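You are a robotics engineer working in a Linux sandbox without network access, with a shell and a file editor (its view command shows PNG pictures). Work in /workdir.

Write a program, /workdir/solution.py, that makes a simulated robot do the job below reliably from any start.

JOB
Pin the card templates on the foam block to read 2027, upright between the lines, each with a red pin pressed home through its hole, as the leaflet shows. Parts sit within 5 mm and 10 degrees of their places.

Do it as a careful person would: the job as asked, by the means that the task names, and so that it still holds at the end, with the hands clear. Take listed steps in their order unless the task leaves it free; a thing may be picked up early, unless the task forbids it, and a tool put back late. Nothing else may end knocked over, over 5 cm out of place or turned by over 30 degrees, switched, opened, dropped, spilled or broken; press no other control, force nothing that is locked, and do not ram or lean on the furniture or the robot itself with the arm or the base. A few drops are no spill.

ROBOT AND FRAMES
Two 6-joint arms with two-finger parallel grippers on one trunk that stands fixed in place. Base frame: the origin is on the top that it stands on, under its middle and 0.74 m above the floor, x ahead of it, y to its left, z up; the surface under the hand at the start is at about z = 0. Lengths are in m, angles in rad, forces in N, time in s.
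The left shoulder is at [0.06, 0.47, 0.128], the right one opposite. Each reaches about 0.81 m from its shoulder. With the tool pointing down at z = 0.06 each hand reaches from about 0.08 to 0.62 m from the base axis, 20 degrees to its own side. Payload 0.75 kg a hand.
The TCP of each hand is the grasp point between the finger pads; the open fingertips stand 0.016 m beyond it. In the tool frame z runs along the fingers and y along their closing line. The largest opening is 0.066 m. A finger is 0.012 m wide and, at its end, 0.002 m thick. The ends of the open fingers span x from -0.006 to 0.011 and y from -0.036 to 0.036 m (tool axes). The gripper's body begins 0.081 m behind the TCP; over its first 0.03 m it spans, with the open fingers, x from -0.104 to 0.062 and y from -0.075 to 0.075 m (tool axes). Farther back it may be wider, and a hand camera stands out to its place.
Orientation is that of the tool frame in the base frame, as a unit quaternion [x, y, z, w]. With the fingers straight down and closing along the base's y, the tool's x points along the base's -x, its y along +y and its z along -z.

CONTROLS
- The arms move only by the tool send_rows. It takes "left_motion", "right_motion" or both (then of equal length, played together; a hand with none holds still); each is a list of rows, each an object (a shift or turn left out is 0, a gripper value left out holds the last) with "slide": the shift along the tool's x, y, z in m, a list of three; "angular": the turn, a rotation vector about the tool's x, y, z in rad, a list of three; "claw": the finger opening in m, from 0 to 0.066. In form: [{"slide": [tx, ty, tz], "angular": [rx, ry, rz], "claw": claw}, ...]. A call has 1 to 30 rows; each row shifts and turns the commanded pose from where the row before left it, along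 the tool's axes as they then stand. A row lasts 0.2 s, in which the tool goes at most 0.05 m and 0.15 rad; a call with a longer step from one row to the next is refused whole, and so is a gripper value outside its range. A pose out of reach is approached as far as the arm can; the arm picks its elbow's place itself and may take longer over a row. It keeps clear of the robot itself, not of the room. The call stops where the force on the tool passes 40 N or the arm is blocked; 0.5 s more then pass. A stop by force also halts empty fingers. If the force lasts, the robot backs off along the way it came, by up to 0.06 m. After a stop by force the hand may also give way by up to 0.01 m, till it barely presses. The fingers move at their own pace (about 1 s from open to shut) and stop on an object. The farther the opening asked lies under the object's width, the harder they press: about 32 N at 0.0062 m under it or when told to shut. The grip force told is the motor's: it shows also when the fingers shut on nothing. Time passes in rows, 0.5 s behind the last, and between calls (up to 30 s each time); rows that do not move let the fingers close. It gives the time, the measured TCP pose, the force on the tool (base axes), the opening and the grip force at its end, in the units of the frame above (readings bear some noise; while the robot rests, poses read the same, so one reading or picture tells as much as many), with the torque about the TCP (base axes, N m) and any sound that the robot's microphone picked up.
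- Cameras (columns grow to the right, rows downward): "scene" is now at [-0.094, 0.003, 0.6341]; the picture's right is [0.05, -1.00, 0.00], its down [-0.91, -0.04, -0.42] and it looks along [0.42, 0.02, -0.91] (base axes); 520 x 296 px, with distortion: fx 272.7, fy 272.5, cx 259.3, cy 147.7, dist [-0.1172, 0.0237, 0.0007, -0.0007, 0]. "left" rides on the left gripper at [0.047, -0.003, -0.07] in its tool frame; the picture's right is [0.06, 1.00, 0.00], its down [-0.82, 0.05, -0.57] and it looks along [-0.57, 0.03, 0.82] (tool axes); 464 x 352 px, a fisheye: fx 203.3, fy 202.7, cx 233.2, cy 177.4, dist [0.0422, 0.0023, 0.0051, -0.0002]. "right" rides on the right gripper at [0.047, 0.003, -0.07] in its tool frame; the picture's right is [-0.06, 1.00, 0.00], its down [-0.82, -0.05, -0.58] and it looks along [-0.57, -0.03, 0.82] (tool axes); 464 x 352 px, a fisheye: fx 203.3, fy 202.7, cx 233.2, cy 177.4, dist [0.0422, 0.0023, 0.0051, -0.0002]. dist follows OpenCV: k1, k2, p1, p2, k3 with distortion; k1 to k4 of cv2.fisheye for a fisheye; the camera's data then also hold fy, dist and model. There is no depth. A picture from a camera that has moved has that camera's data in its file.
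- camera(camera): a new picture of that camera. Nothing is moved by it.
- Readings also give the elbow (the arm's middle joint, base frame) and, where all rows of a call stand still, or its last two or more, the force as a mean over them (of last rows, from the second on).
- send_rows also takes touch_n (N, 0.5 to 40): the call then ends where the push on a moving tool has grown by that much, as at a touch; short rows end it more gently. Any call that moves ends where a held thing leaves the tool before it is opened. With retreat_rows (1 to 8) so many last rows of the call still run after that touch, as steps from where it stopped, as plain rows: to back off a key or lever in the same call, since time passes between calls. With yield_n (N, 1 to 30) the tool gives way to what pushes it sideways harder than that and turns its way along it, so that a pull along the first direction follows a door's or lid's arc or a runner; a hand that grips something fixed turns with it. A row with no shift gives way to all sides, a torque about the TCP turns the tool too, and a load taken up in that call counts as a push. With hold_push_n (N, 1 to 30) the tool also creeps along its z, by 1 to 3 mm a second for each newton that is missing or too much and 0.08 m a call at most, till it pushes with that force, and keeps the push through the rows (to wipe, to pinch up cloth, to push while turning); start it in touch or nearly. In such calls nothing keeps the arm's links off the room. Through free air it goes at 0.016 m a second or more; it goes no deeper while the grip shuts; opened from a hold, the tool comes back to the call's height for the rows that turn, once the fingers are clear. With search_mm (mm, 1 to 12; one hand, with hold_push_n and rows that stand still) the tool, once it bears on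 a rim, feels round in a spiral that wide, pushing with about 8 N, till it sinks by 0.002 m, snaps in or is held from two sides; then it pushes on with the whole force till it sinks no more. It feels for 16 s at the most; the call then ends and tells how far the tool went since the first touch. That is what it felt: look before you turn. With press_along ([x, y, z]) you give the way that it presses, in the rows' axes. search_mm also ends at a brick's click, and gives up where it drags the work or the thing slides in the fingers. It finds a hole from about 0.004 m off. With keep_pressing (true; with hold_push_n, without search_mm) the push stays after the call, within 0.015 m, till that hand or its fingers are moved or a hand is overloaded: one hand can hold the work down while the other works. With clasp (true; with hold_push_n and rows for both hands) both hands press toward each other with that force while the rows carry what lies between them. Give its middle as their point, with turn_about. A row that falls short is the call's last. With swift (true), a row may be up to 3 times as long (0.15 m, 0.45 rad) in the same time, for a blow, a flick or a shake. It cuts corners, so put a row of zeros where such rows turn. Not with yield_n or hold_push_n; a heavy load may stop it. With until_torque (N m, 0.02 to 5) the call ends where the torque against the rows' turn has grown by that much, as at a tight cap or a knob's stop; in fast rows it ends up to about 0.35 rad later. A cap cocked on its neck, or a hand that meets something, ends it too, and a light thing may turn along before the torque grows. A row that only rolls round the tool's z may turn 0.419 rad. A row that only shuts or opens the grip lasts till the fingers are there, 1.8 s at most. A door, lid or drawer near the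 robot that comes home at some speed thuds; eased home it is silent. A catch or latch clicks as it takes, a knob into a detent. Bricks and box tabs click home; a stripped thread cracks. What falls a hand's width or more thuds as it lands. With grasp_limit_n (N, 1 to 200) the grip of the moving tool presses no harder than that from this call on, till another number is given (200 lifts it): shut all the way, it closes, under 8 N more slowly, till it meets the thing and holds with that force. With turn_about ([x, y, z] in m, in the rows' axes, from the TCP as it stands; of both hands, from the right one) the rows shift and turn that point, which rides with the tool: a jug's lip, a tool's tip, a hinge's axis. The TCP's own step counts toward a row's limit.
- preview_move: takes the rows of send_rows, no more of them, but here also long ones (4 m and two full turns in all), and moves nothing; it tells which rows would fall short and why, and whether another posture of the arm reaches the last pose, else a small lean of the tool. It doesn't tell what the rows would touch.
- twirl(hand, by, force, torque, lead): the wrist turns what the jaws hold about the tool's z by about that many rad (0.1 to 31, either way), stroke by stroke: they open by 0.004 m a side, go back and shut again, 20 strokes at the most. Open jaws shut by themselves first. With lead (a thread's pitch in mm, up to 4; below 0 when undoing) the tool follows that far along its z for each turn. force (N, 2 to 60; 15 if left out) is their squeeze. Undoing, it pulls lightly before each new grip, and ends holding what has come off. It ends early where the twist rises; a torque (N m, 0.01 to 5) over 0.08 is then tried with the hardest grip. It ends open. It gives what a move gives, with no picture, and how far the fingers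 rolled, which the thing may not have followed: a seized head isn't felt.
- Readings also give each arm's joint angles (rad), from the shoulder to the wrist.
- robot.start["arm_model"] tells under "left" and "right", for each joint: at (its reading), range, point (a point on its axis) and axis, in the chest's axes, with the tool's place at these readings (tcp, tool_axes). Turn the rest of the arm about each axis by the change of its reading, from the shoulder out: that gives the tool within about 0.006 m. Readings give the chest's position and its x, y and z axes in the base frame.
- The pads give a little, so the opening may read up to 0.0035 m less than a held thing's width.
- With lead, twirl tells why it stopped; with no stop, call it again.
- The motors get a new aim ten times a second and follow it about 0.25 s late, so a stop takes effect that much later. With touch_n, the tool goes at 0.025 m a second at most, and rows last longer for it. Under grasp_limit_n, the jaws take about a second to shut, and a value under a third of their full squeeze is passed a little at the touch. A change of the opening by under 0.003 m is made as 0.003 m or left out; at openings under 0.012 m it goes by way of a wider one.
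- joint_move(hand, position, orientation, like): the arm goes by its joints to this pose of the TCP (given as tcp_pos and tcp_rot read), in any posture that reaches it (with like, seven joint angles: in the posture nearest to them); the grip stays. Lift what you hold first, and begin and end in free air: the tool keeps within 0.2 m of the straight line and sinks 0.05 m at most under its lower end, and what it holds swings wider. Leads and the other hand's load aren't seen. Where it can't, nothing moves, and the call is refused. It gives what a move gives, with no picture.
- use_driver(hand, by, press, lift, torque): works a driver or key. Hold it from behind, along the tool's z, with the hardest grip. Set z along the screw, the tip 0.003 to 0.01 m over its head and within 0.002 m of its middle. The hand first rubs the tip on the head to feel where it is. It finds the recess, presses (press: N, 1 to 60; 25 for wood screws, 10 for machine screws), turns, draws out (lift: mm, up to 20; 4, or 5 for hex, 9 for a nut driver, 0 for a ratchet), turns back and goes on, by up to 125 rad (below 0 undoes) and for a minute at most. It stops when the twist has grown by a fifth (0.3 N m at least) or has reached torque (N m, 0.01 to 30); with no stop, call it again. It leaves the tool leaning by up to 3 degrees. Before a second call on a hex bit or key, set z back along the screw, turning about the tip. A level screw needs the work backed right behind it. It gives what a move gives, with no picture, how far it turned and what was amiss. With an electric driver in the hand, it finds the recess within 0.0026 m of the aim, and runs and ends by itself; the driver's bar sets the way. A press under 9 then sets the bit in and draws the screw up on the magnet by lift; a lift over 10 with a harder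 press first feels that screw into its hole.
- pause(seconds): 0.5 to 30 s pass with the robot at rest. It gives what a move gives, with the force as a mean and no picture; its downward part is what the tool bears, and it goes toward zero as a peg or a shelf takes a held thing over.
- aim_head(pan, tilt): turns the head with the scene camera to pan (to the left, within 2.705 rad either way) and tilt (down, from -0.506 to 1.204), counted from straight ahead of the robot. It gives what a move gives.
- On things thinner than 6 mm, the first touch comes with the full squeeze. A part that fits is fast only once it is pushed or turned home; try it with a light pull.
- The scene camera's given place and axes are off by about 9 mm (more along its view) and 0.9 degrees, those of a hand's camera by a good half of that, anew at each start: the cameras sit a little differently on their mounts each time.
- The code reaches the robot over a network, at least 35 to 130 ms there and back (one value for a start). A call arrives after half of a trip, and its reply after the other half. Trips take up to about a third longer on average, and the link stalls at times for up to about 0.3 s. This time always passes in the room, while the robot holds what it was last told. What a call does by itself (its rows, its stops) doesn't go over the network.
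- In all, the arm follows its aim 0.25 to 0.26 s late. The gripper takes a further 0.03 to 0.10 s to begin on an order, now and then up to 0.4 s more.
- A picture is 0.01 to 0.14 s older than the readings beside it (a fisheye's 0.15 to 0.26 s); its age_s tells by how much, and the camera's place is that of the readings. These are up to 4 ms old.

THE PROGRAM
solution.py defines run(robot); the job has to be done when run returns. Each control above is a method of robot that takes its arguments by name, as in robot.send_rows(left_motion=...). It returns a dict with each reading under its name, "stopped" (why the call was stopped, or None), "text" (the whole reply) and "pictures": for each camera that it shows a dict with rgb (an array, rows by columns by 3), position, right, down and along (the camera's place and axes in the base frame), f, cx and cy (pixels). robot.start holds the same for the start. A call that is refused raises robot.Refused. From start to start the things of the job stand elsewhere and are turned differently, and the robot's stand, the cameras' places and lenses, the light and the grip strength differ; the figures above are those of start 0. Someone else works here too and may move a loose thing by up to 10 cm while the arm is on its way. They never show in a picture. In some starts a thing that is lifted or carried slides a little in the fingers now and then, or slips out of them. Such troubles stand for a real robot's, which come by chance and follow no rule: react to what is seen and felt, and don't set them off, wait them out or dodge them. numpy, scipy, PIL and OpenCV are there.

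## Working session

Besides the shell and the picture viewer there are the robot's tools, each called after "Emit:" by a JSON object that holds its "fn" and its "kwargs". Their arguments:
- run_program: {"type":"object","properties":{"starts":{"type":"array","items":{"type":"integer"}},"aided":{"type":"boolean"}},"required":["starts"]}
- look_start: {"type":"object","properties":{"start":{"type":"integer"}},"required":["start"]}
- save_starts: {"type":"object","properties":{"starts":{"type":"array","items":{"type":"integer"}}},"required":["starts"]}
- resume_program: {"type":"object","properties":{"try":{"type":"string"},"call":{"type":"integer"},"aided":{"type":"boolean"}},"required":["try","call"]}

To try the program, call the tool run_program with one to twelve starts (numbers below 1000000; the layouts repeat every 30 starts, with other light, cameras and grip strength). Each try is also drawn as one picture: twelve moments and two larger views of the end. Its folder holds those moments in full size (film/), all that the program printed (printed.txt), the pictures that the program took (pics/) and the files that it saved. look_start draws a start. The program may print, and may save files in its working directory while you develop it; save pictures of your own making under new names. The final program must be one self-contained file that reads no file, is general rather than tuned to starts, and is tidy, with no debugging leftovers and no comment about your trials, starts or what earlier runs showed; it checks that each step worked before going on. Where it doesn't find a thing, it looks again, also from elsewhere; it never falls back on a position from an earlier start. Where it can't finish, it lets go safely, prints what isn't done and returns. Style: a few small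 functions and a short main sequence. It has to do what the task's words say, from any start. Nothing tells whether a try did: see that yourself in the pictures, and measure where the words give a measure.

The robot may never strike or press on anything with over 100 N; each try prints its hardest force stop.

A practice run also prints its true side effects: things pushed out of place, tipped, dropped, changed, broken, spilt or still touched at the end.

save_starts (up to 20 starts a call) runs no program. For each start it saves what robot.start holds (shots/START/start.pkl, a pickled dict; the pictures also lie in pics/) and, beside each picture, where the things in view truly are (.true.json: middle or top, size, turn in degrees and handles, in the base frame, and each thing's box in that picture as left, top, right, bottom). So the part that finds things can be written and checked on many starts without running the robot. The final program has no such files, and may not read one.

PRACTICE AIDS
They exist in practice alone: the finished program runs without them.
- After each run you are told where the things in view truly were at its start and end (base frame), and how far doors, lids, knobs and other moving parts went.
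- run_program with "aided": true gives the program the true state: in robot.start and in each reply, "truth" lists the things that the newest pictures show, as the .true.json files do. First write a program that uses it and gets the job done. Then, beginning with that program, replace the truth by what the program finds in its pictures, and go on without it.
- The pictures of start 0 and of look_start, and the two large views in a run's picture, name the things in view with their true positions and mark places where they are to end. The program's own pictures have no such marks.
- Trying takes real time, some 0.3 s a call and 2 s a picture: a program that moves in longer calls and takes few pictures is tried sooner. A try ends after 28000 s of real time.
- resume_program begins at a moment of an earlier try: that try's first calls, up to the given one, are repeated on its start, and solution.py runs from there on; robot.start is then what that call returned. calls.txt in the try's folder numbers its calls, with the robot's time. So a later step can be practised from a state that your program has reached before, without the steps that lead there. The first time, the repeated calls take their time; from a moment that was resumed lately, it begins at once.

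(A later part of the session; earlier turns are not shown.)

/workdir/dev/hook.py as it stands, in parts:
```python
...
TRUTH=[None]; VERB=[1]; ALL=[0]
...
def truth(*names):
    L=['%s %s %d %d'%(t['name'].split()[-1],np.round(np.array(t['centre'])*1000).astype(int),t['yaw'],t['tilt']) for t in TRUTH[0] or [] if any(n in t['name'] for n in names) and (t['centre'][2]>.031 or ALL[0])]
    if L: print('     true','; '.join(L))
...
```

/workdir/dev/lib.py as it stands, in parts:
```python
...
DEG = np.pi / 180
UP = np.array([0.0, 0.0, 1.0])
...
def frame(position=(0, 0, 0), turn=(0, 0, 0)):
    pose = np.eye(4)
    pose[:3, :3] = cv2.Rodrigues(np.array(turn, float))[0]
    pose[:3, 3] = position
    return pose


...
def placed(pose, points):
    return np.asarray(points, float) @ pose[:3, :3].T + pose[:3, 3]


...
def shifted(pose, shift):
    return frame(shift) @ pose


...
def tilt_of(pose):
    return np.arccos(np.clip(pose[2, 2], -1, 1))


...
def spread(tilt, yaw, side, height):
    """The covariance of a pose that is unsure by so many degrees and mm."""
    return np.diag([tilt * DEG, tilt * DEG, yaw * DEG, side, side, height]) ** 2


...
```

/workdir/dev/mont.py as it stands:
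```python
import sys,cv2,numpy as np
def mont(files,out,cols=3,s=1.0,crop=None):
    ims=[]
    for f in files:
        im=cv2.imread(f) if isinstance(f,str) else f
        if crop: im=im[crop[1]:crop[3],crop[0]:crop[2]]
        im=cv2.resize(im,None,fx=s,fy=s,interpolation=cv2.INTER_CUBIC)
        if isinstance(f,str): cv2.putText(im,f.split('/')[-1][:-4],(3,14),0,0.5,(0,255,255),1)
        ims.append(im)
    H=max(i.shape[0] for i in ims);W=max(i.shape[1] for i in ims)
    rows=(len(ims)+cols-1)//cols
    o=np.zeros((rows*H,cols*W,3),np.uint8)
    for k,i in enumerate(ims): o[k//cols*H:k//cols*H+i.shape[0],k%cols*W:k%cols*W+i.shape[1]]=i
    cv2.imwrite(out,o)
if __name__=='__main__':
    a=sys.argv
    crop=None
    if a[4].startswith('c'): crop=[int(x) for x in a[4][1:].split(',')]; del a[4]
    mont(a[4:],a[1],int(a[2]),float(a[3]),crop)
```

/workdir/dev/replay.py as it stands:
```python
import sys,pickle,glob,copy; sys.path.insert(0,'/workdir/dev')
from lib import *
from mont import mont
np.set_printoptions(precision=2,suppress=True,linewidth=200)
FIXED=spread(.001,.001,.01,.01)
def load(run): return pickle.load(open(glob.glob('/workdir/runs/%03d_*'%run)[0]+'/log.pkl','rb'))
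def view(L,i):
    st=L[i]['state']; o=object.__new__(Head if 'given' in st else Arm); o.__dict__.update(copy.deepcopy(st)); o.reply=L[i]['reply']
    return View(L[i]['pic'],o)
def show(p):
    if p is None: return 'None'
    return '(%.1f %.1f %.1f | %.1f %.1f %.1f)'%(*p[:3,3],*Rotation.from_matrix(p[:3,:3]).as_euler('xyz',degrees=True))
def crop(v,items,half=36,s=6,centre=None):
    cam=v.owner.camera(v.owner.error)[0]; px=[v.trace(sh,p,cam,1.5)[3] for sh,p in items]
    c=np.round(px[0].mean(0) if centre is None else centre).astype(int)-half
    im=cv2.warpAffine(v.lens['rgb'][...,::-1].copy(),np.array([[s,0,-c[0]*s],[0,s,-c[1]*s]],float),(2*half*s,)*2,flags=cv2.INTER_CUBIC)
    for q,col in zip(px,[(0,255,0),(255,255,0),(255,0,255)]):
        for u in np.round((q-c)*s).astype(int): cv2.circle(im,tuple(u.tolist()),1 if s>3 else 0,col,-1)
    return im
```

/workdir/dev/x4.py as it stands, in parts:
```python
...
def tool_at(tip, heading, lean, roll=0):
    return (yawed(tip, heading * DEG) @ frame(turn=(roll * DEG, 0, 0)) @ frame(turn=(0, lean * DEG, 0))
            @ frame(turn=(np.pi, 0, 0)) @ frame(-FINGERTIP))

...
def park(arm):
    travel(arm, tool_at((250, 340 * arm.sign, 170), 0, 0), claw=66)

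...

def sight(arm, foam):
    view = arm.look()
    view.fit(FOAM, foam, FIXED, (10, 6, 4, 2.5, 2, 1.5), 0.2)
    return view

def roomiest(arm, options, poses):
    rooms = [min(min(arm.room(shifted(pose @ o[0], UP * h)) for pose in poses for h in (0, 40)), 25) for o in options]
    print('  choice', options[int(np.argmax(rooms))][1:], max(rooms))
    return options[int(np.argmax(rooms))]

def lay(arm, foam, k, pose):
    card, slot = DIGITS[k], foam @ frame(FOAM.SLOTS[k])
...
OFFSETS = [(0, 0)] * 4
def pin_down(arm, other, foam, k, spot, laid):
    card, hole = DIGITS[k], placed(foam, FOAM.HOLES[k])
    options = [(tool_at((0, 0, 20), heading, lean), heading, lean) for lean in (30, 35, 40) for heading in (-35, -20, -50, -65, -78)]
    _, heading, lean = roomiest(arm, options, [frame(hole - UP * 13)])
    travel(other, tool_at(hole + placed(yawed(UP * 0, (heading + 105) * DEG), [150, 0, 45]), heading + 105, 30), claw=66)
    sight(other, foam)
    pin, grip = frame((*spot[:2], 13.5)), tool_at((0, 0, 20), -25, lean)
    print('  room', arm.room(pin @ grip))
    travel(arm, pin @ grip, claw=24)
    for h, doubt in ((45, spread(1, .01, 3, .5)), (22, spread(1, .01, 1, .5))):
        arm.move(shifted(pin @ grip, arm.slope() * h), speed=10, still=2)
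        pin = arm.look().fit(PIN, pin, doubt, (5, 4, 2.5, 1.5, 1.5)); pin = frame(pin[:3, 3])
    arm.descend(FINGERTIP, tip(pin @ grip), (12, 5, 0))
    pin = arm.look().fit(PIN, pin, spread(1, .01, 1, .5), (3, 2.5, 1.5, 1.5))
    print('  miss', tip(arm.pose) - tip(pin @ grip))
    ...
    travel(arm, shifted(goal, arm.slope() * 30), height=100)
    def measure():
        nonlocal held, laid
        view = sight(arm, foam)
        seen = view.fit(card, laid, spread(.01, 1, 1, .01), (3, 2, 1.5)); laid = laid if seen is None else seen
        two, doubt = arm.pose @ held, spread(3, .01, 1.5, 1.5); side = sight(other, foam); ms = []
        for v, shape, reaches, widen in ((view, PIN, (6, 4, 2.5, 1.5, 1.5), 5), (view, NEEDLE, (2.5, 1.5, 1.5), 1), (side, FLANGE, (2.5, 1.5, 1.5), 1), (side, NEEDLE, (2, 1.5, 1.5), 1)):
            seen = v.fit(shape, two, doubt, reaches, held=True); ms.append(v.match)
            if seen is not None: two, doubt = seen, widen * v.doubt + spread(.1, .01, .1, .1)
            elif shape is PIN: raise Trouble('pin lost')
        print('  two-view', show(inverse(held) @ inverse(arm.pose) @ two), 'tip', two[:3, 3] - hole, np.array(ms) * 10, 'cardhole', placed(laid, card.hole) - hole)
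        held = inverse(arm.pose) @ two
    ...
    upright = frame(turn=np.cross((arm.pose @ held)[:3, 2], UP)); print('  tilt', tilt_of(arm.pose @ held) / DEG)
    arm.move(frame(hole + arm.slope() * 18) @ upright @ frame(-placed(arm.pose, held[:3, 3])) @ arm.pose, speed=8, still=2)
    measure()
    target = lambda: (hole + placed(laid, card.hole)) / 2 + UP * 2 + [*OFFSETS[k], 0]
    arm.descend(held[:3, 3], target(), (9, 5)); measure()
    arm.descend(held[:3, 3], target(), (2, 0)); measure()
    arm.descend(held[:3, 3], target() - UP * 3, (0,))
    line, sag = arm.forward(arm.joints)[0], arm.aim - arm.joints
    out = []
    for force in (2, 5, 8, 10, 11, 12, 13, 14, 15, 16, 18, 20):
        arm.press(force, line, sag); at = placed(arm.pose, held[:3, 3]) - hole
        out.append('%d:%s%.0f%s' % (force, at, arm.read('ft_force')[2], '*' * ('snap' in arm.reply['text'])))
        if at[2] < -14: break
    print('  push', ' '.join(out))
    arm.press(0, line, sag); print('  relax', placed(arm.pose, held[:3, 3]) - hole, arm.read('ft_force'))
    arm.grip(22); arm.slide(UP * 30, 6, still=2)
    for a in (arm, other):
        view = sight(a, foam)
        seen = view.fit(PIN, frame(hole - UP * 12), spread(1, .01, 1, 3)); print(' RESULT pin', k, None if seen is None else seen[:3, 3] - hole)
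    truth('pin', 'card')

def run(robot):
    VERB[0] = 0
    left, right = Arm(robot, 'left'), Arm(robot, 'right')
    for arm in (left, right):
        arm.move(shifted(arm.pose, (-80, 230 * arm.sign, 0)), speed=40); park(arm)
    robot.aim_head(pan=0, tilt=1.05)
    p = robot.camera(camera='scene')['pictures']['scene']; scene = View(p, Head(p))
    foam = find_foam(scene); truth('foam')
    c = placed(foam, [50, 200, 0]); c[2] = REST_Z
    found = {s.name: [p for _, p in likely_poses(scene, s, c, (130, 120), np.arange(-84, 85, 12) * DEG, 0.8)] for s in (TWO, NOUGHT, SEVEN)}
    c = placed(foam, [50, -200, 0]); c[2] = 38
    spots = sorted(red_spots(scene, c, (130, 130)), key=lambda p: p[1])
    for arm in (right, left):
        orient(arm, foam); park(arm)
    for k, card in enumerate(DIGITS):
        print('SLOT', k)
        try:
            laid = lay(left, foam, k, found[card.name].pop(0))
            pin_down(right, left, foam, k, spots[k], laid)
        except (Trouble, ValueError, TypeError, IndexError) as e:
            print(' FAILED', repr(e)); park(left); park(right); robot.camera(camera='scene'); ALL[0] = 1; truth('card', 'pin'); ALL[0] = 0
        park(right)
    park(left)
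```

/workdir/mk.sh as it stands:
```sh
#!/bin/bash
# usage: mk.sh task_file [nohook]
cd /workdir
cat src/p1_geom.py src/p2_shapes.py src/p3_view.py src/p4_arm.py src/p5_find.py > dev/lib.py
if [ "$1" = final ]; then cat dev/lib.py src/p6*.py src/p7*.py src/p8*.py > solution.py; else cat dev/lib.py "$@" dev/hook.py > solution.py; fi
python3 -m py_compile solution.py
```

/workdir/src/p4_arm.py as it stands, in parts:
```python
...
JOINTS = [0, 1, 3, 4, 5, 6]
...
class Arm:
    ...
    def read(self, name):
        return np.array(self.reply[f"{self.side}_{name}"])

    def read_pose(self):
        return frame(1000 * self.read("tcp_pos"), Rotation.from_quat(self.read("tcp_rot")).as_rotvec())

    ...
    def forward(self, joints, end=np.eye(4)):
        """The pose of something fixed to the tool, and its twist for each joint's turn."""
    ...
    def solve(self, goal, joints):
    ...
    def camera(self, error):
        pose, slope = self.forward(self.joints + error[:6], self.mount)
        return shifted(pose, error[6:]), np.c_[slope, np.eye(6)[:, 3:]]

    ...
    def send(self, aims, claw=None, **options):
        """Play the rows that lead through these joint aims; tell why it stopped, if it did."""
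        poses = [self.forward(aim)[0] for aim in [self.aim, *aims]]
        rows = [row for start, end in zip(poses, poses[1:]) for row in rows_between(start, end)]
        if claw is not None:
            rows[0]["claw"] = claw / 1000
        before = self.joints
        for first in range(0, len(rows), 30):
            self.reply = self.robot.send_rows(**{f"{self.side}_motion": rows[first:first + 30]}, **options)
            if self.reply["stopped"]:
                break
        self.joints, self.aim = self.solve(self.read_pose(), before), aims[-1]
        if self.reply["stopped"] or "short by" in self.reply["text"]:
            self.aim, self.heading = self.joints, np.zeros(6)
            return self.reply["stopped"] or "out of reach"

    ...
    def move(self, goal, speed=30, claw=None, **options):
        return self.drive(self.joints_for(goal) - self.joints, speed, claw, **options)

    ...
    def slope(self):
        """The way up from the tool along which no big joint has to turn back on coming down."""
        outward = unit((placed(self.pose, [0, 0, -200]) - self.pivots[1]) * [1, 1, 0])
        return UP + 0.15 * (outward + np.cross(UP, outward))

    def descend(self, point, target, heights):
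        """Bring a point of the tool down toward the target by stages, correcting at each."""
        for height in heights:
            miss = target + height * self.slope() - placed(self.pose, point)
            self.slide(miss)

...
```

Emit:
{"fn": "run_program", "kwargs": {"starts": [1,2,3,4], "aided": true}}

```text
start 1: the program ran to its end; ended at 521 s after 156 calls; force stops 1, the hardest at 46 N; side effects: none; picture: runs/020_start1/film.png
truly, at the start (base frame, m): punched card two middle [0.245, 0.182, 0.019], turned -90.0 degrees; punched card nought middle [0.141, 0.182, 0.019], turned -90.0 degrees; punched card two middle [0.141, 0.258, 0.019], turned -90.0 degrees; punched card seven middle [0.245, 0.258, 0.019], turned -90.0 degrees; red push pin middle [0.153, -0.186, 0.029], turned -90.0 degrees; red push pin middle [0.153, -0.214, 0.029], turned -90.0 degrees; red push pin middle [0.153, -0.242, 0.029], turned -90.0 degrees; red push pin middle [0.153, -0.27, 0.029], turned -90.0 degrees; template leaflet middle [0.465, 0.002, 0.133], turned -93.0 degrees; template work board middle [0.193, 0.0, 0.014], turned -90.0 degrees; ruled foam block middle [0.131, 0.0, 0.032], turned -90.0 degrees
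truly, at the end (base frame, m): punched card two middle [0.262, 0.184, 0.019], turned -87.0 degrees; punched card nought middle [0.141, 0.173, 0.019], turned -91.0 degrees; punched card two middle [0.142, 0.258, 0.019], turned -90.0 degrees; punched card seven middle [0.246, 0.258, 0.019], turned -90.0 degrees; red push pin middle [0.153, -0.186, 0.029], turned -90.0 degrees; red push pin middle [0.153, -0.214, 0.029], turned -90.0 degrees; red push pin middle [0.153, -0.242, 0.029], turned -90.0 degrees; red push pin middle [0.153, -0.27, 0.029], turned -90.0 degrees; template work board middle [0.194, 0.0, 0.014], turned -90.0 degrees; ruled foam block middle [0.132, 0.0, 0.032], turned -90.0 degrees; template leaflet middle [0.465, 0.002, 0.133], turned -93.0 degrees
: 1, the hardest at 46 N
  #142 left hand out of reach, approached as far as the arm can: row 1 (row 1: the arm would meet the robot's body; short by 0.003 m and 0.017 rad) stops so far: 1, the hardest at 46 N
  #143 left hand out of reach, approached as far as the arm can: row 1 (row 1: the arm would meet the robot's body; short by 0.004 m and 0.035 rad) stops so far: 1, the hardest at 46 N
  #144 left hand out of reach, approached as far as the arm can: row 1 (row 1: the arm would meet the robot's body; short by 0.004 m and 0.035 rad) stops so far: 1, the hardest at 46 N
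  #145 left hand out of reach, approached as far as the arm can: row 1 (row 1: the arm would meet the robot's body; short by 0.005 m and 0.035 rad) stops so far: 1, the hardest at 46 N
  #146 left hand out of reach, approached as far as the arm can: row 1 (row 1: the arm would meet the robot's body; short by 0.005 m and 0.035 rad) stops so far: 1, the hardest at 46 N
  #147 left hand out of reach, approached as far as the arm can: row 1 (row 1: the arm would meet the robot's body; short by 0.005 m and 0.035 rad) stops so far: 1, the hardest at 46 N
  v22 7 m=0.19 NONE (239.5 252.1 18.0 | 0.0 0.0 0.0) cam [0. 0. 0.] [0. 0. 0.]
 FAILED ValueError('matmul: Input operand 0 does not have enough dimensions (has 0, gufunc core with signature (n?,k),(k,m?)->(n?,m?) requires 1)')
  #149 left hand out of reach, approached as far as the arm can: row 1 (row 1: joint 6 at its end (1 is at the shoulder); short by 0.005 m and 0.035 rad) stops so far: 1, the hardest at 46 N
  #150 left hand out of reach, approached as far as the arm can: row 5 (row 5: joint 6 at its end (1 is at the shoulder); short by 0.004 m and 0.07 rad) stops so far: 1, the hardest at 46 N
  #151 stops so far: 1, the hardest at 46 N
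     true two [262 184  19] -87 0; nought [141 173  19] -91 0; two [142 258  19] -90 0; seven [246 258  19] -90 0; pin [ 153 -186   29] -90 0; pin [ 153 -214   29] -90 0; pin [ 153 -242   29] -90 0; pin [ 153 -270   29] -90 0
  #153 stops so far: 1, the hardest at 46 N
  #154 left hand out of reach, approached as far as the arm can: row 1 (row 1: joint 6 at its end (1 is at the shoulder); short by 0.012 m and 0.07 rad) stops so far: 1, the hardest at 46 N
  #155 left hand out of reach, approached as far as the arm can: row 5 (row 5: joint 4, 6 at its end (1 is at the shoulder); short by 0.004 m and 0.035 rad) stops so far: 1, the hardest at 46 N
  #156 stops so far: 1, the hardest at 46 N
cpu 3 views 23

start 2: the program ran to its end; ended at 708 s after 286 calls; force stops 0; side effects: none; picture: runs/020_start2/film.png
truly, at the start (base frame, m): punched card two middle [0.345, 0.082, 0.019], turned -90.0 degrees; punched card nought middle [0.241, 0.082, 0.019], turned -90.0 degrees; punched card two middle [0.241, 0.158, 0.019], turned -90.0 degrees; punched card seven middle [0.345, 0.158, 0.019], turned -90.0 degrees; red push pin middle [0.253, -0.286, 0.029], turned -90.0 degrees; red push pin middle [0.253, -0.314, 0.029], turned -90.0 degrees; red push pin middle [0.253, -0.342, 0.029], turned -90.0 degrees; red push pin middle [0.253, -0.37, 0.029], turned -90.0 degrees; ruled foam block middle [0.231, -0.1, 0.032], turned -90.0 degrees; template work board middle [0.293, -0.1, 0.014], turned -90.0 degrees; template leaflet middle [0.553, -0.076, 0.133], turned -93.0 degrees
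truly, at the end (base frame, m): punched card two middle [0.23, -0.131, 0.054], turned -89.0 degrees; punched card nought middle [0.231, -0.067, 0.054], turned -93.0 degrees; punched card two middle [0.232, -0.007, 0.054], turned -90.0 degrees; punched card seven middle [0.351, 0.159, 0.019], turned -84.0 degrees; red push pin middle [0.253, -0.286, 0.029], turned -90.0 degrees; red push pin middle [0.253, -0.314, 0.029], turned -90.0 degrees; red push pin middle [0.253, -0.342, 0.029], turned -90.0 degrees; red push pin middle [0.253, -0.37, 0.029], turned -90.0 degrees; ruled foam block middle [0.231, -0.1, 0.032], turned -90.0 degrees; template work board middle [0.293, -0.1, 0.014], turned -90.0 degrees
 out of reach, approached as far as the arm can: row 1 (row 1: joint 6 at its end (1 is at the shoulder); short by 0.004 m and 0.087 rad)
  #259 right hand out of reach, approached as far as the arm can: row 1 (row 1: joint 6 at its end (1 is at the shoulder); short by 0.004 m and 0.087 rad)
     true two [ 230 -131   54] -89 0; nought [231 -67  54] -93 0; two [232  -7  54] -90 0; seven [345 158  19] -90 0; pin [ 253 -286   29] -90 0; pin [ 253 -314   29] -90 0; pin [ 253 -342   29] -90 0; pin [ 253 -370   29] -90 0
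  #261 right hand out of reach, approached as far as the arm can: row 1 (row 1: the arm would meet the robot's body; short by 0.012 m and 0.017 rad)
  #262 right hand out of reach, approached as far as the arm can: row 1 (row 1: joint 6 at its end (1 is at the shoulder); short by 0.003 m and 0.087 rad)
  #263 right hand out of reach, approached as far as the arm can: row 1 (row 1: joint 6 at its end (1 is at the shoulder); short by 0.003 m and 0.087 rad)
SLOT 3
  choice (14, 90, 34, -8) 20.834265445298115
  miss (-0.1 0.8 -0.2 | -0.3 -0.8 -0.7) [ 0.8 -0.2  0.4]
  grip 13.100000000000001 6.7
  #275 stopped in row 4 (left hand): the held thing left the tool; the commanded pose is now the measured one
  v67 7 m=0.31 NONE (339.1 145.4 25.5 | 0.5 -0.3 -0.9) cam [0. 0. 0.] [0. 0. 0.]
 FAILED Trouble('card lost')
  #279 right hand out of reach, approached as far as the arm can: row 2 (row 2: the arm would meet the robot's body; short by 0.009 m and 0.0 rad)
  #280 right hand out of reach, approached as far as the arm can: row 1 (row 1: joint 6 at its end (1 is at the shoulder); short by 0.003 m and 0.087 rad)
  #281 right hand out of reach, approached as far as the arm can: row 1 (row 1: joint 6 at its end (1 is at the shoulder); short by 0.003 m and 0.087 rad)
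     true two [ 230 -131   54] -89 0; nought [231 -67  54] -93 0; two [232  -7  54] -90 0; seven [351 159  19] -84 0; pin [ 253 -286   29] -90 0; pin [ 253 -314   29] -90 0; pin [ 253 -342   29] -90 0; pin [ 253 -370   29] -90 0
  #283 right hand out of reach, approached as far as the arm can: row 1 (row 1: the arm would meet the robot's body; short by 0.012 m and 0.017 rad)
  #284 right hand out of reach, approached as far as the arm can: row 1 (row 1: joint 6 at its end (1 is at the shoulder); short by 0.003 m and 0.087 rad)
  #285 right hand out of reach, approached as far as the arm can: row 1 (row 1: joint 6 at its end (1 is at the shoulder); short by 0.003 m and 0.087 rad)
cpu 5 views 68

start 3: the program ran to its end; ended at 375 s after 295 calls; force stops 0; side effects: none; picture: runs/020_start3/film.png
truly, at the start (base frame, m): punched card two middle [0.245, 0.182, 0.019], turned -90.0 degrees; punched card nought middle [0.141, 0.182, 0.019], turned -90.0 degrees; punched card two middle [0.141, 0.258, 0.019], turned -90.0 degrees; punched card seven middle [0.245, 0.258, 0.019], turned -90.0 degrees; red push pin middle [0.153, -0.186, 0.029], turned -90.0 degrees; red push pin middle [0.153, -0.214, 0.029], turned -90.0 degrees; red push pin middle [0.153, -0.242, 0.029], turned -90.0 degrees; red push pin middle [0.153, -0.27, 0.029], turned -90.0 degrees; template leaflet middle [0.456, -0.03, 0.133], turned -94.0 degrees; template work board middle [0.193, 0.0, 0.014], turned -90.0 degrees; ruled foam block middle [0.131, 0.0, 0.032], turned -90.0 degrees
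truly, at the end (base frame, m): punched card two middle [0.131, -0.032, 0.054], turned -89.0 degrees; punched card nought middle [0.13, 0.03, 0.054], turned -88.0 degrees; punched card two middle [0.13, 0.094, 0.054], turned -90.0 degrees; punched card seven middle [0.13, -0.095, 0.054], turned -92.0 degrees; red push pin middle [0.131, -0.1, 0.056], turned -102.0 degrees; red push pin middle [0.124, -0.032, 0.056], turned -102.0 degrees; red push pin middle [0.152, 0.031, 0.056], turned -100.0 degrees; red push pin middle [0.124, 0.094, 0.056], turned -100.0 degrees; ruled foam block middle [0.13, -0.001, 0.032], turned -90.0 degrees; template work board middle [0.193, 0.0, 0.014], turned -90.0 degrees; template leaflet middle [0.456, -0.03, 0.133], turned -94.0 degrees
[0.3 0.3 0. ]
  tilt 1.4690520911805787
  two-view (0.2 0.1 0.4 | 1.0 0.1 0.0) tip [-0.8  5.9 19.6] [ 5.2  5.   9.8 10. ] cardhole [0.3 0.2 0. ]
  two-view (0.2 0.1 -0.1 | 0.5 -0.3 0.0) tip [-0.6  1.4  5.2] [ 6.5  8.3 10.  10. ] cardhole [0.3 0.3 0. ]
  two-view (0.0 0.0 0.1 | -0.1 0.3 0.0) tip [-0.2  0.1  2.1] [ 6.6  9.4  9.8 10. ] cardhole [0.3 0.3 0. ]
  push 2:[ 0.9 -0.2 -1.9]3 5:[ 0.6 -0.8 -5.2]4 8:[ 0.9 -0.5 -7.3]8 10:[  0.7  -0.6 -11.4]8 11:[  0.8  -0.6 -15.6]12*
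  relax [  0.6   0.5 -15.8] [-0.3  1.2  2.4]
 RESULT pin 2 [  1.1  -0.3 -11.9]
 RESULT pin 2 [ -0.4   0.2 -12.9]
     true two [132 -32  54] -89 0; nought [131  30  54] -88 0; two [131  94  54] -90 0; pin [125 -32  56] -102 0; pin [153  31  56] -100 0; pin [125  94  56] -100 0
SLOT 3
  choice (14, 90, 27, 12) 25
  miss (0.6 -0.2 -0.5 | 0.7 -0.1 0.2) [-0.3  0.7  0.3]
  grip 13.299999999999999 4.1
  inhand shift (0.5 -1.0 1.0 | -2.0 1.3 -0.3) 13.299999999999999
  inhand shift (0.2 0.0 -0.1 | 0.6 -1.4 1.1) 13.299999999999999
  inhand shift (-0.1 0.2 0.5 | -1.9 0.1 -0.4) 13.299999999999999
  rise 5.494116162580923
  inhand shift (-0.2 -0.2 -0.6 | 1.2 1.1 -0.8) 13.299999999999999
  hole at [-0.4 -0.8  1.4] (-0.3 -0.8 6.8 | -0.8 1.6 -0.7)
 RESULT card 3 [-1.  -1.1 -0. ] [-1.1 -1.1 -0. ] (-1.2 -1.0 -0.0 | 0.0 0.0 0.1)
  choice (-35, 30) 25
  room 130.89537814970407
  miss [-0.5 -0.6  1.3]
  held (19.4 -0.7 35.0 | 166.5 26.2 -28.1) 11.0
  single (-0.2 -0.7 0.2 | 0.6 0.4 0.0)
  two-view (-2.0 0.4 -2.0 | 0.0 -3.1 0.0) tip [-2.5  5.2 25.6] [ 5.9 10.   7.4  4.2] cardhole [-1.2 -1.  -0. ]
  tilt 2.7876286598656095
  v104 Needle m=0.09 NONE (139.2 -90.6 72.5 | 1.3 1.7 -9.9) cam [0. 0. 0.] [0. 0. 0.]
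  two-view (-0.5 0.2 0.2 | 0.8 1.8 -0.0) tip [ 0.6  7.1 19.5] [ 5.6 10.   8.8  0.9] cardhole [-1.3 -1.  -0. ]
  two-view (0.0 0.0 -0.1 | -0.1 0.0 -0.0) tip [-0.9  0.5  5.1] [ 6.9 10.   9.8  6.2] cardhole [-1.3 -0.9 -0. ]
  two-view (0.2 -0.3 -0.3 | -1.1 -1.5 -0.0) tip [0.1 0.1 2.6] [ 7.  10.   8.3  9.4] cardhole [-1.2 -1.  -0. ]
  push 2:[-0.3 -0.5 -1.9]4 5:[-0.3 -0.6 -2.9]6 8:[-0.4 -0.9 -6.9]6 10:[-0.5 -0.9 -8.9]10 11:[ -0.6  -0.8 -12.9]8* 12:[ -0.6  -0.9 -15.5]12
  relax [ -1.1  -0.4 -15.6] [ 0.9 -0.1  6.5]
 RESULT pin 3 [  0.5  -0.4 -12.4]
 RESULT pin 3 [ -0.2   0.2 -12.7]
     true two [131 -32  54] -89 0; nought [130  30  54] -88 0; two [130  94  54] -90 0; seven [130 -95  54] -92 0; pin [ 131 -100   56] -102 0; pin [124 -32  56] -102 0; pin [152  31  56] -100 0; pin [124  94  56] -100 0
cpu 7 views 111

start 4: the program ran to its end; ended at 397 s after 310 calls; force stops 0; side effects: none; picture: runs/020_start4/film.png
truly, at the start (base frame, m): punched card two middle [0.245, 0.182, 0.019], turned -90.0 degrees; punched card nought middle [0.141, 0.182, 0.019], turned -90.0 degrees; punched card two middle [0.141, 0.258, 0.019], turned -90.0 degrees; punched card seven middle [0.245, 0.258, 0.019], turned -90.0 degrees; red push pin middle [0.153, -0.186, 0.029], turned -90.0 degrees; red push pin middle [0.153, -0.214, 0.029], turned -90.0 degrees; red push pin middle [0.153, -0.242, 0.029], turned -90.0 degrees; red push pin middle [0.153, -0.27, 0.029], turned -90.0 degrees; template leaflet middle [0.445, 0.068, 0.133], turned -91.0 degrees; template work board middle [0.193, 0.0, 0.014], turned -90.0 degrees; ruled foam block middle [0.131, 0.0, 0.032], turned -90.0 degrees
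truly, at the end (base frame, m): punched card two middle [0.131, -0.031, 0.054], turned -89.0 degrees; punched card nought middle [0.13, 0.032, 0.054], turned -88.0 degrees; punched card two middle [0.132, 0.093, 0.054], turned -92.0 degrees; punched card seven middle [0.132, -0.095, 0.054], turned -90.0 degrees; red push pin middle [0.133, -0.101, 0.063], turned -112.0 degrees; red push pin middle [0.125, -0.031, 0.056], turned -126.0 degrees; red push pin middle [0.153, 0.032, 0.056], turned -101.0 degrees; red push pin middle [0.127, 0.094, 0.063], turned -112.0 degrees; template leaflet middle [0.445, 0.068, 0.133], turned -91.0 degrees; ruled foam block middle [0.131, 0.001, 0.032], turned -90.0 degrees; template work board middle [0.193, 0.0, 0.014], turned -90.0 degrees
 ] cardhole [-0.2 -0.3  0.1]
  two-view (0.5 -0.5 -0.1 | -1.7 -1.5 -0.0) tip [0.1 0.4 7. ] [ 5.7  7.  10.  10. ] cardhole [-0.2 -0.2  0.1]
  two-view (-0.2 0.1 0.2 | 0.8 1.2 0.0) tip [0.3 0.7 1.5] [ 5.8 10.   9.8 10. ] cardhole [-0.2 -0.3  0.1]
  push 2:[-0.5 -0.8 -1.7]1 5:[-0.5 -0.7 -2.4]5 8:[-0.6 -1.4 -6.9]5 10:[-0.4 -1.6 -8.9]10 11:[ -0.5  -1.3 -13.7]8* 12:[ -0.3  -1.2 -16.4]11
  relax [ -0.7  -0.6 -15.4] [-0.9  1.4  6.1]
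 RESULT pin 2 [  0.7  -0.5 -12. ]
 RESULT pin 2 [ -0.5   0.2 -12.8]
     true two [130 -32  54] -89 0; nought [130  31  54] -88 0; two [131  92  54] -92 0; pin [125 -32  56] -126 0; pin [153  31  56] -101 0; pin [127  92  63] -112 11
SLOT 3
  choice (14, 90, 34, 12) 25
  miss (0.4 -0.8 -0.6 | -0.1 -0.9 0.2) [-0.7  0.4  0.5]
  grip 13.299999999999999 8.0
  inhand shift (0.3 0.3 1.7 | -2.9 1.4 -0.2) 13.299999999999999
  inhand shift (-0.2 -0.5 -1.0 | -1.1 0.5 -0.9) 13.299999999999999
  rise 2.8951694557793957
  hole at [-1.  -0.6  1.1] (-1.1 -0.5 4.1 | 1.7 -0.4 0.9)
 RESULT card 3 [-1.3 -1.2 -0. ] [-1.3 -1.  -0. ] (-1.4 -1.0 -0.0 | 0.1 0.0 1.2)
  choice (-35, 30) 25
  room 123.30928271432427
  miss [0.4 0.4 0.9]
  held (18.9 0.7 34.8 | 166.2 26.1 -28.6) 11.1
  single (0.7 0.1 0.7 | 0.4 -0.2 0.0)
  two-view (0.8 0.5 -1.3 | -2.9 -7.5 0.2) tip [-0.9  3.9 26.8] [ 6.  10.   7.1  5.3] cardhole [-1.4 -1.  -0. ]
  tilt 7.9010672275886655
  v104 Needle m=0.32 NONE (137.9 -87.8 73.1 | -0.1 0.6 -10.0) cam [0. 0. 0.] [0. 0. 0.]
  two-view (0.4 -0.5 0.5 | -0.4 0.7 -0.0) tip [ 1.7  5.7 20.1] [ 5.5 10.   8.6  3.2] cardhole [-1.5 -1.  -0. ]
  v106 Needle m=0.18 NONE (135.0 -92.3 60.8 | 1.3 2.4 -9.8) cam [0. 0. 0.] [0. 0. 0.]
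  two-view (-0.6 0.6 -0.0 | 1.6 2.0 0.1) tip [-1.1  1.3  7.8] [ 4.5 10.  10.   1.8] cardhole [-1.4 -1.  -0. ]
  two-view (-1.0 0.2 -0.3 | -0.3 1.5 -0.1) tip [-2.4 -0.5  2. ] [ 5.3  9.2  8.8 10. ] cardhole [-1.4 -1.1 -0. ]
  push 2:[ 0.1 -0.3 -2. ]2 5:[ 0.1 -0.5 -3.3]4 8:[ 1.9 -1.9 -7.3]3 10:[ 2.4 -1.9 -8.4]15 11:[ 2.5 -1.5 -8.5]17 12:[ 2.8 -0.8 -8.6]18 13:[ 3.1 -0.9 -8.9]17 14:[ 3.  -0.9 -8.9]18 15:[ 3.2 -0.9 -9. ]19 16:[  3.6  -1.2 -10.1]20 18:[  4.2  -1.5 -11. ]20 20:[  4.3  -2.4 -14.1]21
  relax [  4.3  -2.2 -14. ] [ 0.9 -4.   7.1]
 RESULT pin 3 [ 0.6 -0.  -8.8]
 RESULT pin 3 [  3.   -1.  -16.2]
     true two [131 -31  54] -89 0; nought [130  32  54] -88 0; two [132  93  54] -92 0; seven [132 -95  54] -90 0; pin [ 133 -101   63] -112 13; pin [125 -31  56] -126 0; pin [153  32  56] -101 0; pin [127  94  63] -112 9
cpu 7 views 111
```

```bash
cd /workdir; cut -c1-230 runs/020_start1/printed.txt | head -24; echo ....; cut -c1-230 runs/020_start2/printed.txt | head -30; echo ....; cut -c1-330 runs/020_start4/printed.txt | head -32
```

```text
     true block [131   0  32] -90 0
mount [-8.4 -0.4 11.8] [ 0.2 -0.   0.1]
err [ 0.2  0.2  0.4 -0.  -1.5 -0.8] [-2.3 -4.3 -0.9]
  #10 left hand out of reach, approached as far as the arm can: row 6 (row 6: joint 6 at its end (1 is at the shoulder); short by 0.003 m and 0.087 rad)
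  #11 left hand out of reach, approached as far as the arm can: row 1 (row 1: joint 6 at its end (1 is at the shoulder); short by 0.006 m and 0.105 rad)
mount [ 6.6  5.  -7.5] [ 0.  -0.  -0.2]
err [-0.3  0.3 -0.   1.2  1.8  0.6] [1.5 0.3 0.8]
  #13 left hand out of reach, approached as far as the arm can: row 1 (row 1: joint 6 at its end (1 is at the shoulder); short by 0.003 m and 0.087 rad)
  #14 left hand out of reach, approached as far as the arm can: row 1 (row 1: joint 6 at its end (1 is at the shoulder); short by 0.001 m and 0.105 rad)
SLOT 0
  choice (44, 0, 20, 0) 25
  #15 left hand out of reach, approached as far as the arm can: row 1 (row 1: joint 6 at its end (1 is at the shoulder); short by 0.005 m and 0.105 rad)
  #16 left hand out of reach, approached as far as the arm can: row 1 (row 1: joint 6 at its end (1 is at the shoulder); short by 0.003 m and 0.105 rad)
  #35 left hand out of reach, approached as far as the arm can: row 22 (row 22: joint 6 at its end (1 is at the shoulder); short by 0.004 m and 0.017 rad)
  #36 left hand out of reach, approached as far as the arm can: row 8 (row 8: joint 6 at its end (1 is at the shoulder); short by 0.004 m and 0.017 rad)
  #37 left hand out of reach, approached as far as the arm can: row 8 (row 8: joint 6 at its end (1 is at the shoulder); short by 0.004 m and 0.017 rad)
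  miss (14.9 15.5 -16.6 | 28.5 29.3 67.5) [ 26.3 -26.   16.9]
  grip 0.0 0.0
  #46 left hand out of reach, approached as far as the arm can: row 1 (row 1: the arm would meet the robot's body; short by 0.006 m and 0.017 rad)
  v11 2 m=0.08 NONE (135.9 254.2 17.5 | -0.8 0.3 -0.1) cam [0. 0. 0.] [0. 0. 0.]
 FAILED Trouble('card lost')
  #48 left hand out of reach, approached as far as the arm can: row 11 (row 11: joint 6 at its end (1 is at the shoulder); short by 0.001 m and 0.052 rad)
  #49 left hand out of reach, approached as far as the arm can: row 1 (row 1: joint 6 at its end (1 is at the shoulder); short by 0.001 m and 0.052 rad)
  #50 left hand out of reach, approached as far as the arm can: row 1 (row 1: joint 6 at its end (1 is at the shoulder); short by 0.001 m and 0.052 rad)
....
     true block [ 231 -100   32] -90 0
  #8 right hand out of reach, approached as far as the arm can: row 6 (row 6: joint 6 at its end (1 is at the shoulder); short by 0.002 m and 0.087 rad)
  #9 right hand out of reach, approached as far as the arm can: row 1 (row 1: joint 6 at its end (1 is at the shoulder); short by 0.003 m and 0.105 rad)
mount [ 0.8 -0.3  5.7] [ 0.1  0.  -0.2]
err [ 0.  -0.2  0.4 -1.3  1.1 -2.2] [  2.  -11.7   0.2]
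  #11 right hand out of reach, approached as far as the arm can: row 1 (row 1: joint 6 at its end (1 is at the shoulder); short by 0.002 m and 0.105 rad)
  #12 right hand out of reach, approached as far as the arm can: row 1 (row 1: joint 6 at its end (1 is at the shoulder); short by 0.002 m and 0.105 rad)
mount [ 0.8 -0.1 -9.3] [ 0.   0.1 -0.2]
err [-0.1  0.7 -0.1  2.9  1.1 -2.1] [ 10.7 -10.4   0.4]
SLOT 0
  choice (44, 0, 20, 0) 25
  miss (-0.3 -0.8 0.9 | -0.2 -0.1 0.2) [-0.6  0.7 -0.7]
  grip 43.1 8.1
  rise 2.1185769301247745
  hole at [-0.6 -0.4  0.8] (-0.6 -0.4 2.9 | -0.2 -0.1 0.7)
 RESULT card 0 [ 0.5 -0.4 -0.1] [ 0.5 -0.9 -0. ] (0.5 -0.9 -0.0 | -0.0 0.0 0.5)
  choice (-35, 30) 25
  room 82.88507635662387
  #47 right hand out of reach, approached as far as the arm can: row 1 (row 1: joint 6 at its end (1 is at the shoulder); short by 0.006 m and 0.087 rad)
  #48 right hand out of reach, approached as far as the arm can: row 1 (row 1: joint 6 at its end (1 is at the shoulder); short by 0.001 m and 0.087 rad)
  #49 right hand out of reach, approached as far as the arm can: row 1 (row 1: joint 6 at its end (1 is at the shoulder); short by 0.004 m and 0.017 rad)
  #57 right hand out of reach, approached as far as the arm can: row 1 (row 1: joint 6 at its end (1 is at the shoulder); short by 0.004 m and 0.035 rad)
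  #66 right hand out of reach, approached as far as the arm can: row 3 (row 3: joint 6 at its end (1 is at the shoulder); short by 0.003 m and 0.017 rad)
  #67 right hand out of reach, approached as far as the arm can: row 7 (row 7: joint 6 at its end (1 is at the shoulder); short by 0.003 m and 0.017 rad)
  #68 right hand out of reach, approached as far as the arm can: row 7 (row 7: joint 6 at its end (1 is at the shoulder); short by 0.003 m and 0.017 rad)
  #69 right hand out of reach, approached as far as the arm can: row 5 (row 5: joint 6 at its end (1 is at the shoulder); short by 0.004 m and 0.017 rad)
  #70 right hand out of reach, approached as far as the arm can: row 6 (row 6: joint 6 at its end (1 is at the shoulder); short by 0.004 m and 0.017 rad)
  #71 right hand out of reach, approached as far as the arm can: row 7 (row 7: joint 6 at its end (1 is at the shoulder); short by 0.003 m and 0.017 rad)
  #72 right hand out of reach, approached as far as the arm can: row 10 (row 10: joint 6 at its end (1 is at the shoulder); short by 0.004 m and 0.017 rad)
  #74 right hand out of reach, approached as far as the arm can: row 1 (row 1: joint 6 at its end (1 is at the shoulder); short by 0.005 m and 0.017 rad)
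....
     true block [131   0  32] -90 0
mount [ 5.6  5.2 -1.2] [-0.3 -0.   0.4]
err [-0.1  0.3 -0.2  1.2 -0.3 -1.3] [ 5.8  2.  -0.2]
mount [ 1.9 -0.4  1.7] [-0.1  0.1  0.1]
err [-0.6  0.4  0.5  0.5 -0.4  0.2] [ 2.8  4.  -0.6]
SLOT 0
  choice (44, 0, 20, 0) 25
  miss (-0.3 0.7 0.2 | -0.1 0.1 0.4) [-0.3 -0.8 -0.1]
  grip 43.3 4.1
  inhand shift (0.8 -0.5 0.8 | 0.4 -0.1 -1.5) 43.3
  rise 2.2456732671828803
  hole at [-0.1 -0.4  1.2] (-0.1 -0.4 3.5 | 0.0 -0.2 0.4)
 RESULT card 0 [ 0.7 -0.4 -0. ] [ 0.7 -0.6 -0. ] (0.7 -0.6 -0.0 | -0.0 0.1 0.4)
  choice (-35, 35) 25
  room 136.58057910282534
  miss [-0.3  0.6  1. ]
  held (20.9 0.2 33.7 | 164.5 30.6 -29.6) 11.1
  single (-0.2 0.3 0.1 | 0.3 0.6 -0.0)
  two-view (-2.0 1.1 -1.5 | -1.4 -0.8 -0.0) tip [-3.   2.1 17.5] [ 6.5 10.  10.   9.4] cardhole [ 0.7 -1.1 -0. ]
  tilt 2.059150030349256
  two-view (-0.0 0.1 -0.1 | -0.1 -0.5 -0.0) tip [-0.6  5.  16.1] [ 6.2 10.   9.8 10. ] cardhole [ 0.7 -1.1 -0. ]
  two-view (0.0 -0.3 0.2 | -0.6 0.4 -0.0) tip [0.7 0.6 8.1] [ 5.8  8.1 10.  10. ] cardhole [ 0.8 -1.1 -0. ]
  two-view (-0.1 0.5 -0.0 | 1.5 -0.1 0.0) tip [ 0.6 -0.8  0.3] [ 6.2 10.   9.8 10. ] cardhole [ 0.8 -1.1 -0. ]
  push 2:[ 0.4 -2.  -0.8]-0 5:[ 0.5 -2.  -1.2]0 8:[ 1.3 -2.6 -2.5]4 10:[ 1.3 -2.4 -3.8]6 11:[ 4.8 -3.9 -7.4]8 12:[ 5.7 -3.9 -8.4]11 13:[ 5.5 -3.7 -8.4]9 14:[ 5.6 -3.4 -8.5]12 15:[ 5.4 -3.4 -8.5]10 16:[ 5.1 -3.5 -8.5]13 18:[ 4.9 -3.5 -8.6]17 20:[ 5.1 -3.2 -8.8]18
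  relax [ 5.  -3.1 -7.5] [-0.7 -1.9  0. ]
 RESULT pin 0 [ 0.9 -0.1 -9.2]
  v32 Pin m=0.29 NONE (127.9 100.4 41.0 | 0.0 0.0 0.0) cam [0. 0. 0.] [0. 0. 0.]
 RESULT pin 0 None
     true two [132  94  54] -90 0; pin [127  93  63] -113 13
SLOT 1
  choice (44.8, 0, 20, 0) 25
  miss (-0.2 -0.2 0.6 | -0.0 0.0 -0.4) [-0.4  0.2 -0.5]
```

```bash
cd /workdir/dev; python3 - <<'E'
from replay import *
for r in ('020_start1','020_start2','020_start3'):
    S=pickle.load(open('/workdir/runs/%s/sends.pkl'%r,'rb'))
    for s in S[:9]: print(s['side'],s['n'],s['aim'],s['joints'],s['read'],s['stopped'])
    print()
E
```

```text
left 1 [ 0.49 -0.5   2.02 -0.01  1.64  0.48] [ 0.48 -0.5   2.02  0.    1.63  0.48] [ 0.48 -0.5   2.02  0.    1.64  0.48] None
left 2 [ 0.63 -0.42  2.14 -0.01  1.45 -2.52] [ 0.63 -0.43  2.15 -0.    1.43  3.76] [ 0.62 -0.43  2.15 -0.    1.44 -2.52] None
right 3 [ 0.46 -0.53  2.04 -0.01  1.65  0.46] [ 0.46 -0.53  2.04  0.    1.65  0.45] [ 0.46 -0.53  2.04  0.    1.65  0.45] None
right 4 [ 0.63 -0.42  2.14 -0.01  1.45 -2.52] [ 0.63 -0.43  2.14 -0.01  1.44 -2.52] [ 0.63 -0.43  2.14 -0.01  1.44 -2.52] None
right 7 [ 1.18  0.1   1.75  0.18  1.3  -1.67] [ 1.18  0.1   1.77  0.17  1.3  -1.67] [ 1.18  0.1   1.77  0.16  1.3  -1.67] None
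right 9 [ 0.62 -0.45  2.12  0.01  1.47 -2.5 ] [ 0.62 -0.45  2.12  0.02  1.46 -2.49] [ 0.62 -0.45  2.12  0.02  1.46 -2.5 ] None
left 11 [ 1.19  0.13  1.71  0.17  1.32 -7.94] [ 0.7  -0.37  2.1   0.01  1.42  3.23] [ 0.7  -0.37  2.1   0.01  1.42 -3.05] out of reach
left 14 [ 0.63 -0.46  2.15 -0.02  1.41 -2.53] [ 0.72 -0.37  2.1   0.    1.42  3.23] [ 0.72 -0.37  2.1   0.    1.42 -3.05] out of reach
left 16 [ 0.96 -0.2   2.23  0.27  1.3  -2.3 ] [ 0.73 -0.37  2.1  -0.    1.43  3.22] [ 0.74 -0.37  2.1  -0.    1.43 -3.06] out of reach

left 1 [ 0.97 -0.32  1.89 -0.    1.6   0.96] [ 0.97 -0.33  1.88  0.    1.6   0.96] [ 0.97 -0.33  1.88  0.    1.6   0.96] None
left 3 [ 0.62 -0.44  2.14 -0.01  1.44 -2.52] [ 0.62 -0.45  2.15  0.01  1.43 -2.52] [ 0.62 -0.45  2.15  0.01  1.44 -2.53] None
right 4 [-0.5  -0.24  1.63 -0.02  1.76 -0.5 ] [-0.51 -0.23  1.63 -0.    1.75 -0.51] [-0.51 -0.23  1.62 -0.    1.76 -0.5 ] None
right 5 [ 0.64 -0.45  2.14 -0.01  1.45 -2.51] [ 0.64 -0.46  2.14 -0.02  1.44  3.78] [ 0.64 -0.46  2.14 -0.02  1.45 -2.5 ] None
right 9 [ 0.76  0.    1.89  0.17  1.34 -8.37] [ 0.67 -0.4   2.12 -0.01  1.44  3.23] [ 0.67 -0.4   2.12 -0.01  1.44 -3.05] out of reach
right 12 [ 0.67 -0.43  2.13  0.02  1.42 -2.43] [ 0.68 -0.4   2.12 -0.02  1.44  3.23] [ 0.68 -0.4   2.12 -0.02  1.44 -3.06] out of reach
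left 13 [ 1.1   0.67  0.89  0.16  1.62 -1.7 ] [ 1.09  0.67  0.9   0.16  1.62 -1.7 ] [ 1.09  0.67  0.9   0.16  1.62 -1.7 ] None
left 15 [ 0.61 -0.52  2.18 -0.05  1.43 -2.49] [ 0.6  -0.52  2.18 -0.03  1.43 -2.5 ] [ 0.6  -0.52  2.18 -0.04  1.43 -2.5 ] None
left 16 [ 0.92  0.23  1.7   0.21  1.43 -2.25] [ 0.93  0.22  1.72  0.21  1.42 -2.26] [ 0.93  0.22  1.72  0.21  1.42 -2.26] None

left 1 [ 0.52 -0.48  2.   -0.01  1.63  0.52] [ 0.51 -0.48  2.    0.    1.63  0.51] [ 0.51 -0.48  2.    0.    1.63  0.51] None
left 2 [ 0.64 -0.42  2.14 -0.01  1.45 -2.51] [ 0.63 -0.43  2.14 -0.    1.44 -2.51] [ 0.63 -0.43  2.14 -0.01  1.44 -2.51] None
right 3 [ 0.45 -0.54  2.04 -0.01  1.65  0.45] [ 0.45 -0.54  2.04  0.    1.65  0.45] [ 0.45 -0.54  2.04  0.    1.65  0.45] None
right 4 [ 0.63 -0.43  2.14 -0.01  1.44 -2.52] [ 0.63 -0.43  2.14 -0.    1.44 -2.52] [ 0.62 -0.43  2.14 -0.    1.44 -2.52] None
right 7 [ 1.16  0.14  1.71  0.17  1.32 -1.7 ] [ 1.16  0.13  1.72  0.16  1.32 -1.7 ] [ 1.16  0.13  1.72  0.16  1.32 -1.7 ] None
right 9 [ 0.61 -0.48  2.16  0.03  1.46 -2.49] [ 0.61 -0.49  2.16  0.03  1.45 -2.49] [ 0.61 -0.48  2.16  0.03  1.45 -2.48] None
left 10 [ 1.17  0.11  1.74  0.17  1.31 -1.67] [ 1.17  0.1   1.75  0.16  1.31 -1.67] [ 1.17  0.1   1.75  0.17  1.31 -1.67] None
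left 12 [ 0.63 -0.45  2.12  0.    1.46 -2.55] [ 0.63 -0.45  2.12  0.01  1.45 -2.55] [ 0.63 -0.45  2.12  0.01  1.45 -2.55] None
left 13 [ 0.93 -0.18  2.21  0.27  1.38 -2.36] [ 0.94 -0.19  2.21  0.27  1.37 -2.36] [ 0.94 -0.19  2.21  0.27  1.37 -2.36] None
```

```bash
cd /workdir; python3 - <<'E'
s=open('src/p4_arm.py').read()
s=s.replace("""        before = self.joints
""","").replace("self.joints, self.aim = self.solve(self.read_pose(), before), aims[-1]","self.joints, self.aim = self.solve(self.read_pose(), self.read(\"joint angles\")[JOINTS]), aims[-1]")
open('src/p4_arm.py','w').write(s)
s=open('dev/x4.py').read()
s=s.replace("tool_at((0, 0, 20), heading, lean)","tool_at((1, 0, 15.3), heading, lean)").replace("tool_at((0, 0, 20), -25, lean)","tool_at((1, 0, 15.3), -25, lean)")
old=s[s.index("    measure()\n    upright"):s.index("    out = []")]
new='''    sight(arm, foam)
    upright = frame(turn=np.cross((arm.pose @ held)[:3, 2], UP))
    arm.move(frame(hole + arm.slope() * 22) @ upright @ frame(-placed(arm.pose, held[:3, 3])) @ arm.pose, speed=8, still=2)
    sight(arm, foam)
    target = lambda: (hole + placed(laid, card.hole)) / 2 + UP * 2 + [*OFFSETS[k], 0]
    arm.descend(held[:3, 3], target(), (13, 8)); measure()
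    arm.descend(held[:3, 3], target(), (4,)); measure()
    arm.descend(held[:3, 3], target(), (1.5,)); measure()
    arm.descend(held[:3, 3], target() - UP * 2.5, (0,)); print('  entry', placed(arm.pose, held[:3, 3]) - hole)
    line, sag = shifted(arm.forward(arm.joints)[0], hole - placed(arm.pose, held[:3, 3])), arm.aim - arm.joints
'''
s=s.replace(old,new)
s=s.replace("two, doubt = arm.pose @ held, spread(3, .01, 1.5, 1.5)","two, doubt = arm.pose @ held, spread(1.5, .01, 1.5, 1.5)")
s=s.replace("'tip', two[:3, 3] - hole, np.array(ms) * 10, 'cardhole', placed(laid, card.hole) - hole)","'tip', two[:3, 3] - target(), np.array(ms) * 10, 'tilt %.1f' % (tilt_of(two) / DEG), [t['tilt'] for t in TRUTH[0] or [] if 'pin' in t['name'] and t['centre'][2] > .066])")
s=s.replace("for force in (2, 5, 8, 10, 11, 12, 13, 14, 15, 16, 18, 20):","for force in (3, 6, 8, 10, 11, 12, 13, 14, 15, 16, 18):")
s=s.replace("    truth('pin', 'card')\n","").replace("    park(left)\n","    park(left); robot.camera(camera='scene'); truth('pin', 'card')\n")
open('dev/x4.py','w').write(s)
E
./mk.sh dev/x4.py
cat > dev/sum.sh <<'E'
#!/bin/bash
# usage: sum.sh run pattern
for d in /workdir/runs/$1_*; do echo "== $(basename $d)"; grep -E "$2" $d/printed.txt | cut -c1-${3:-220}; done
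E
chmod +x dev/sum.sh
```

```text
(no output)
```

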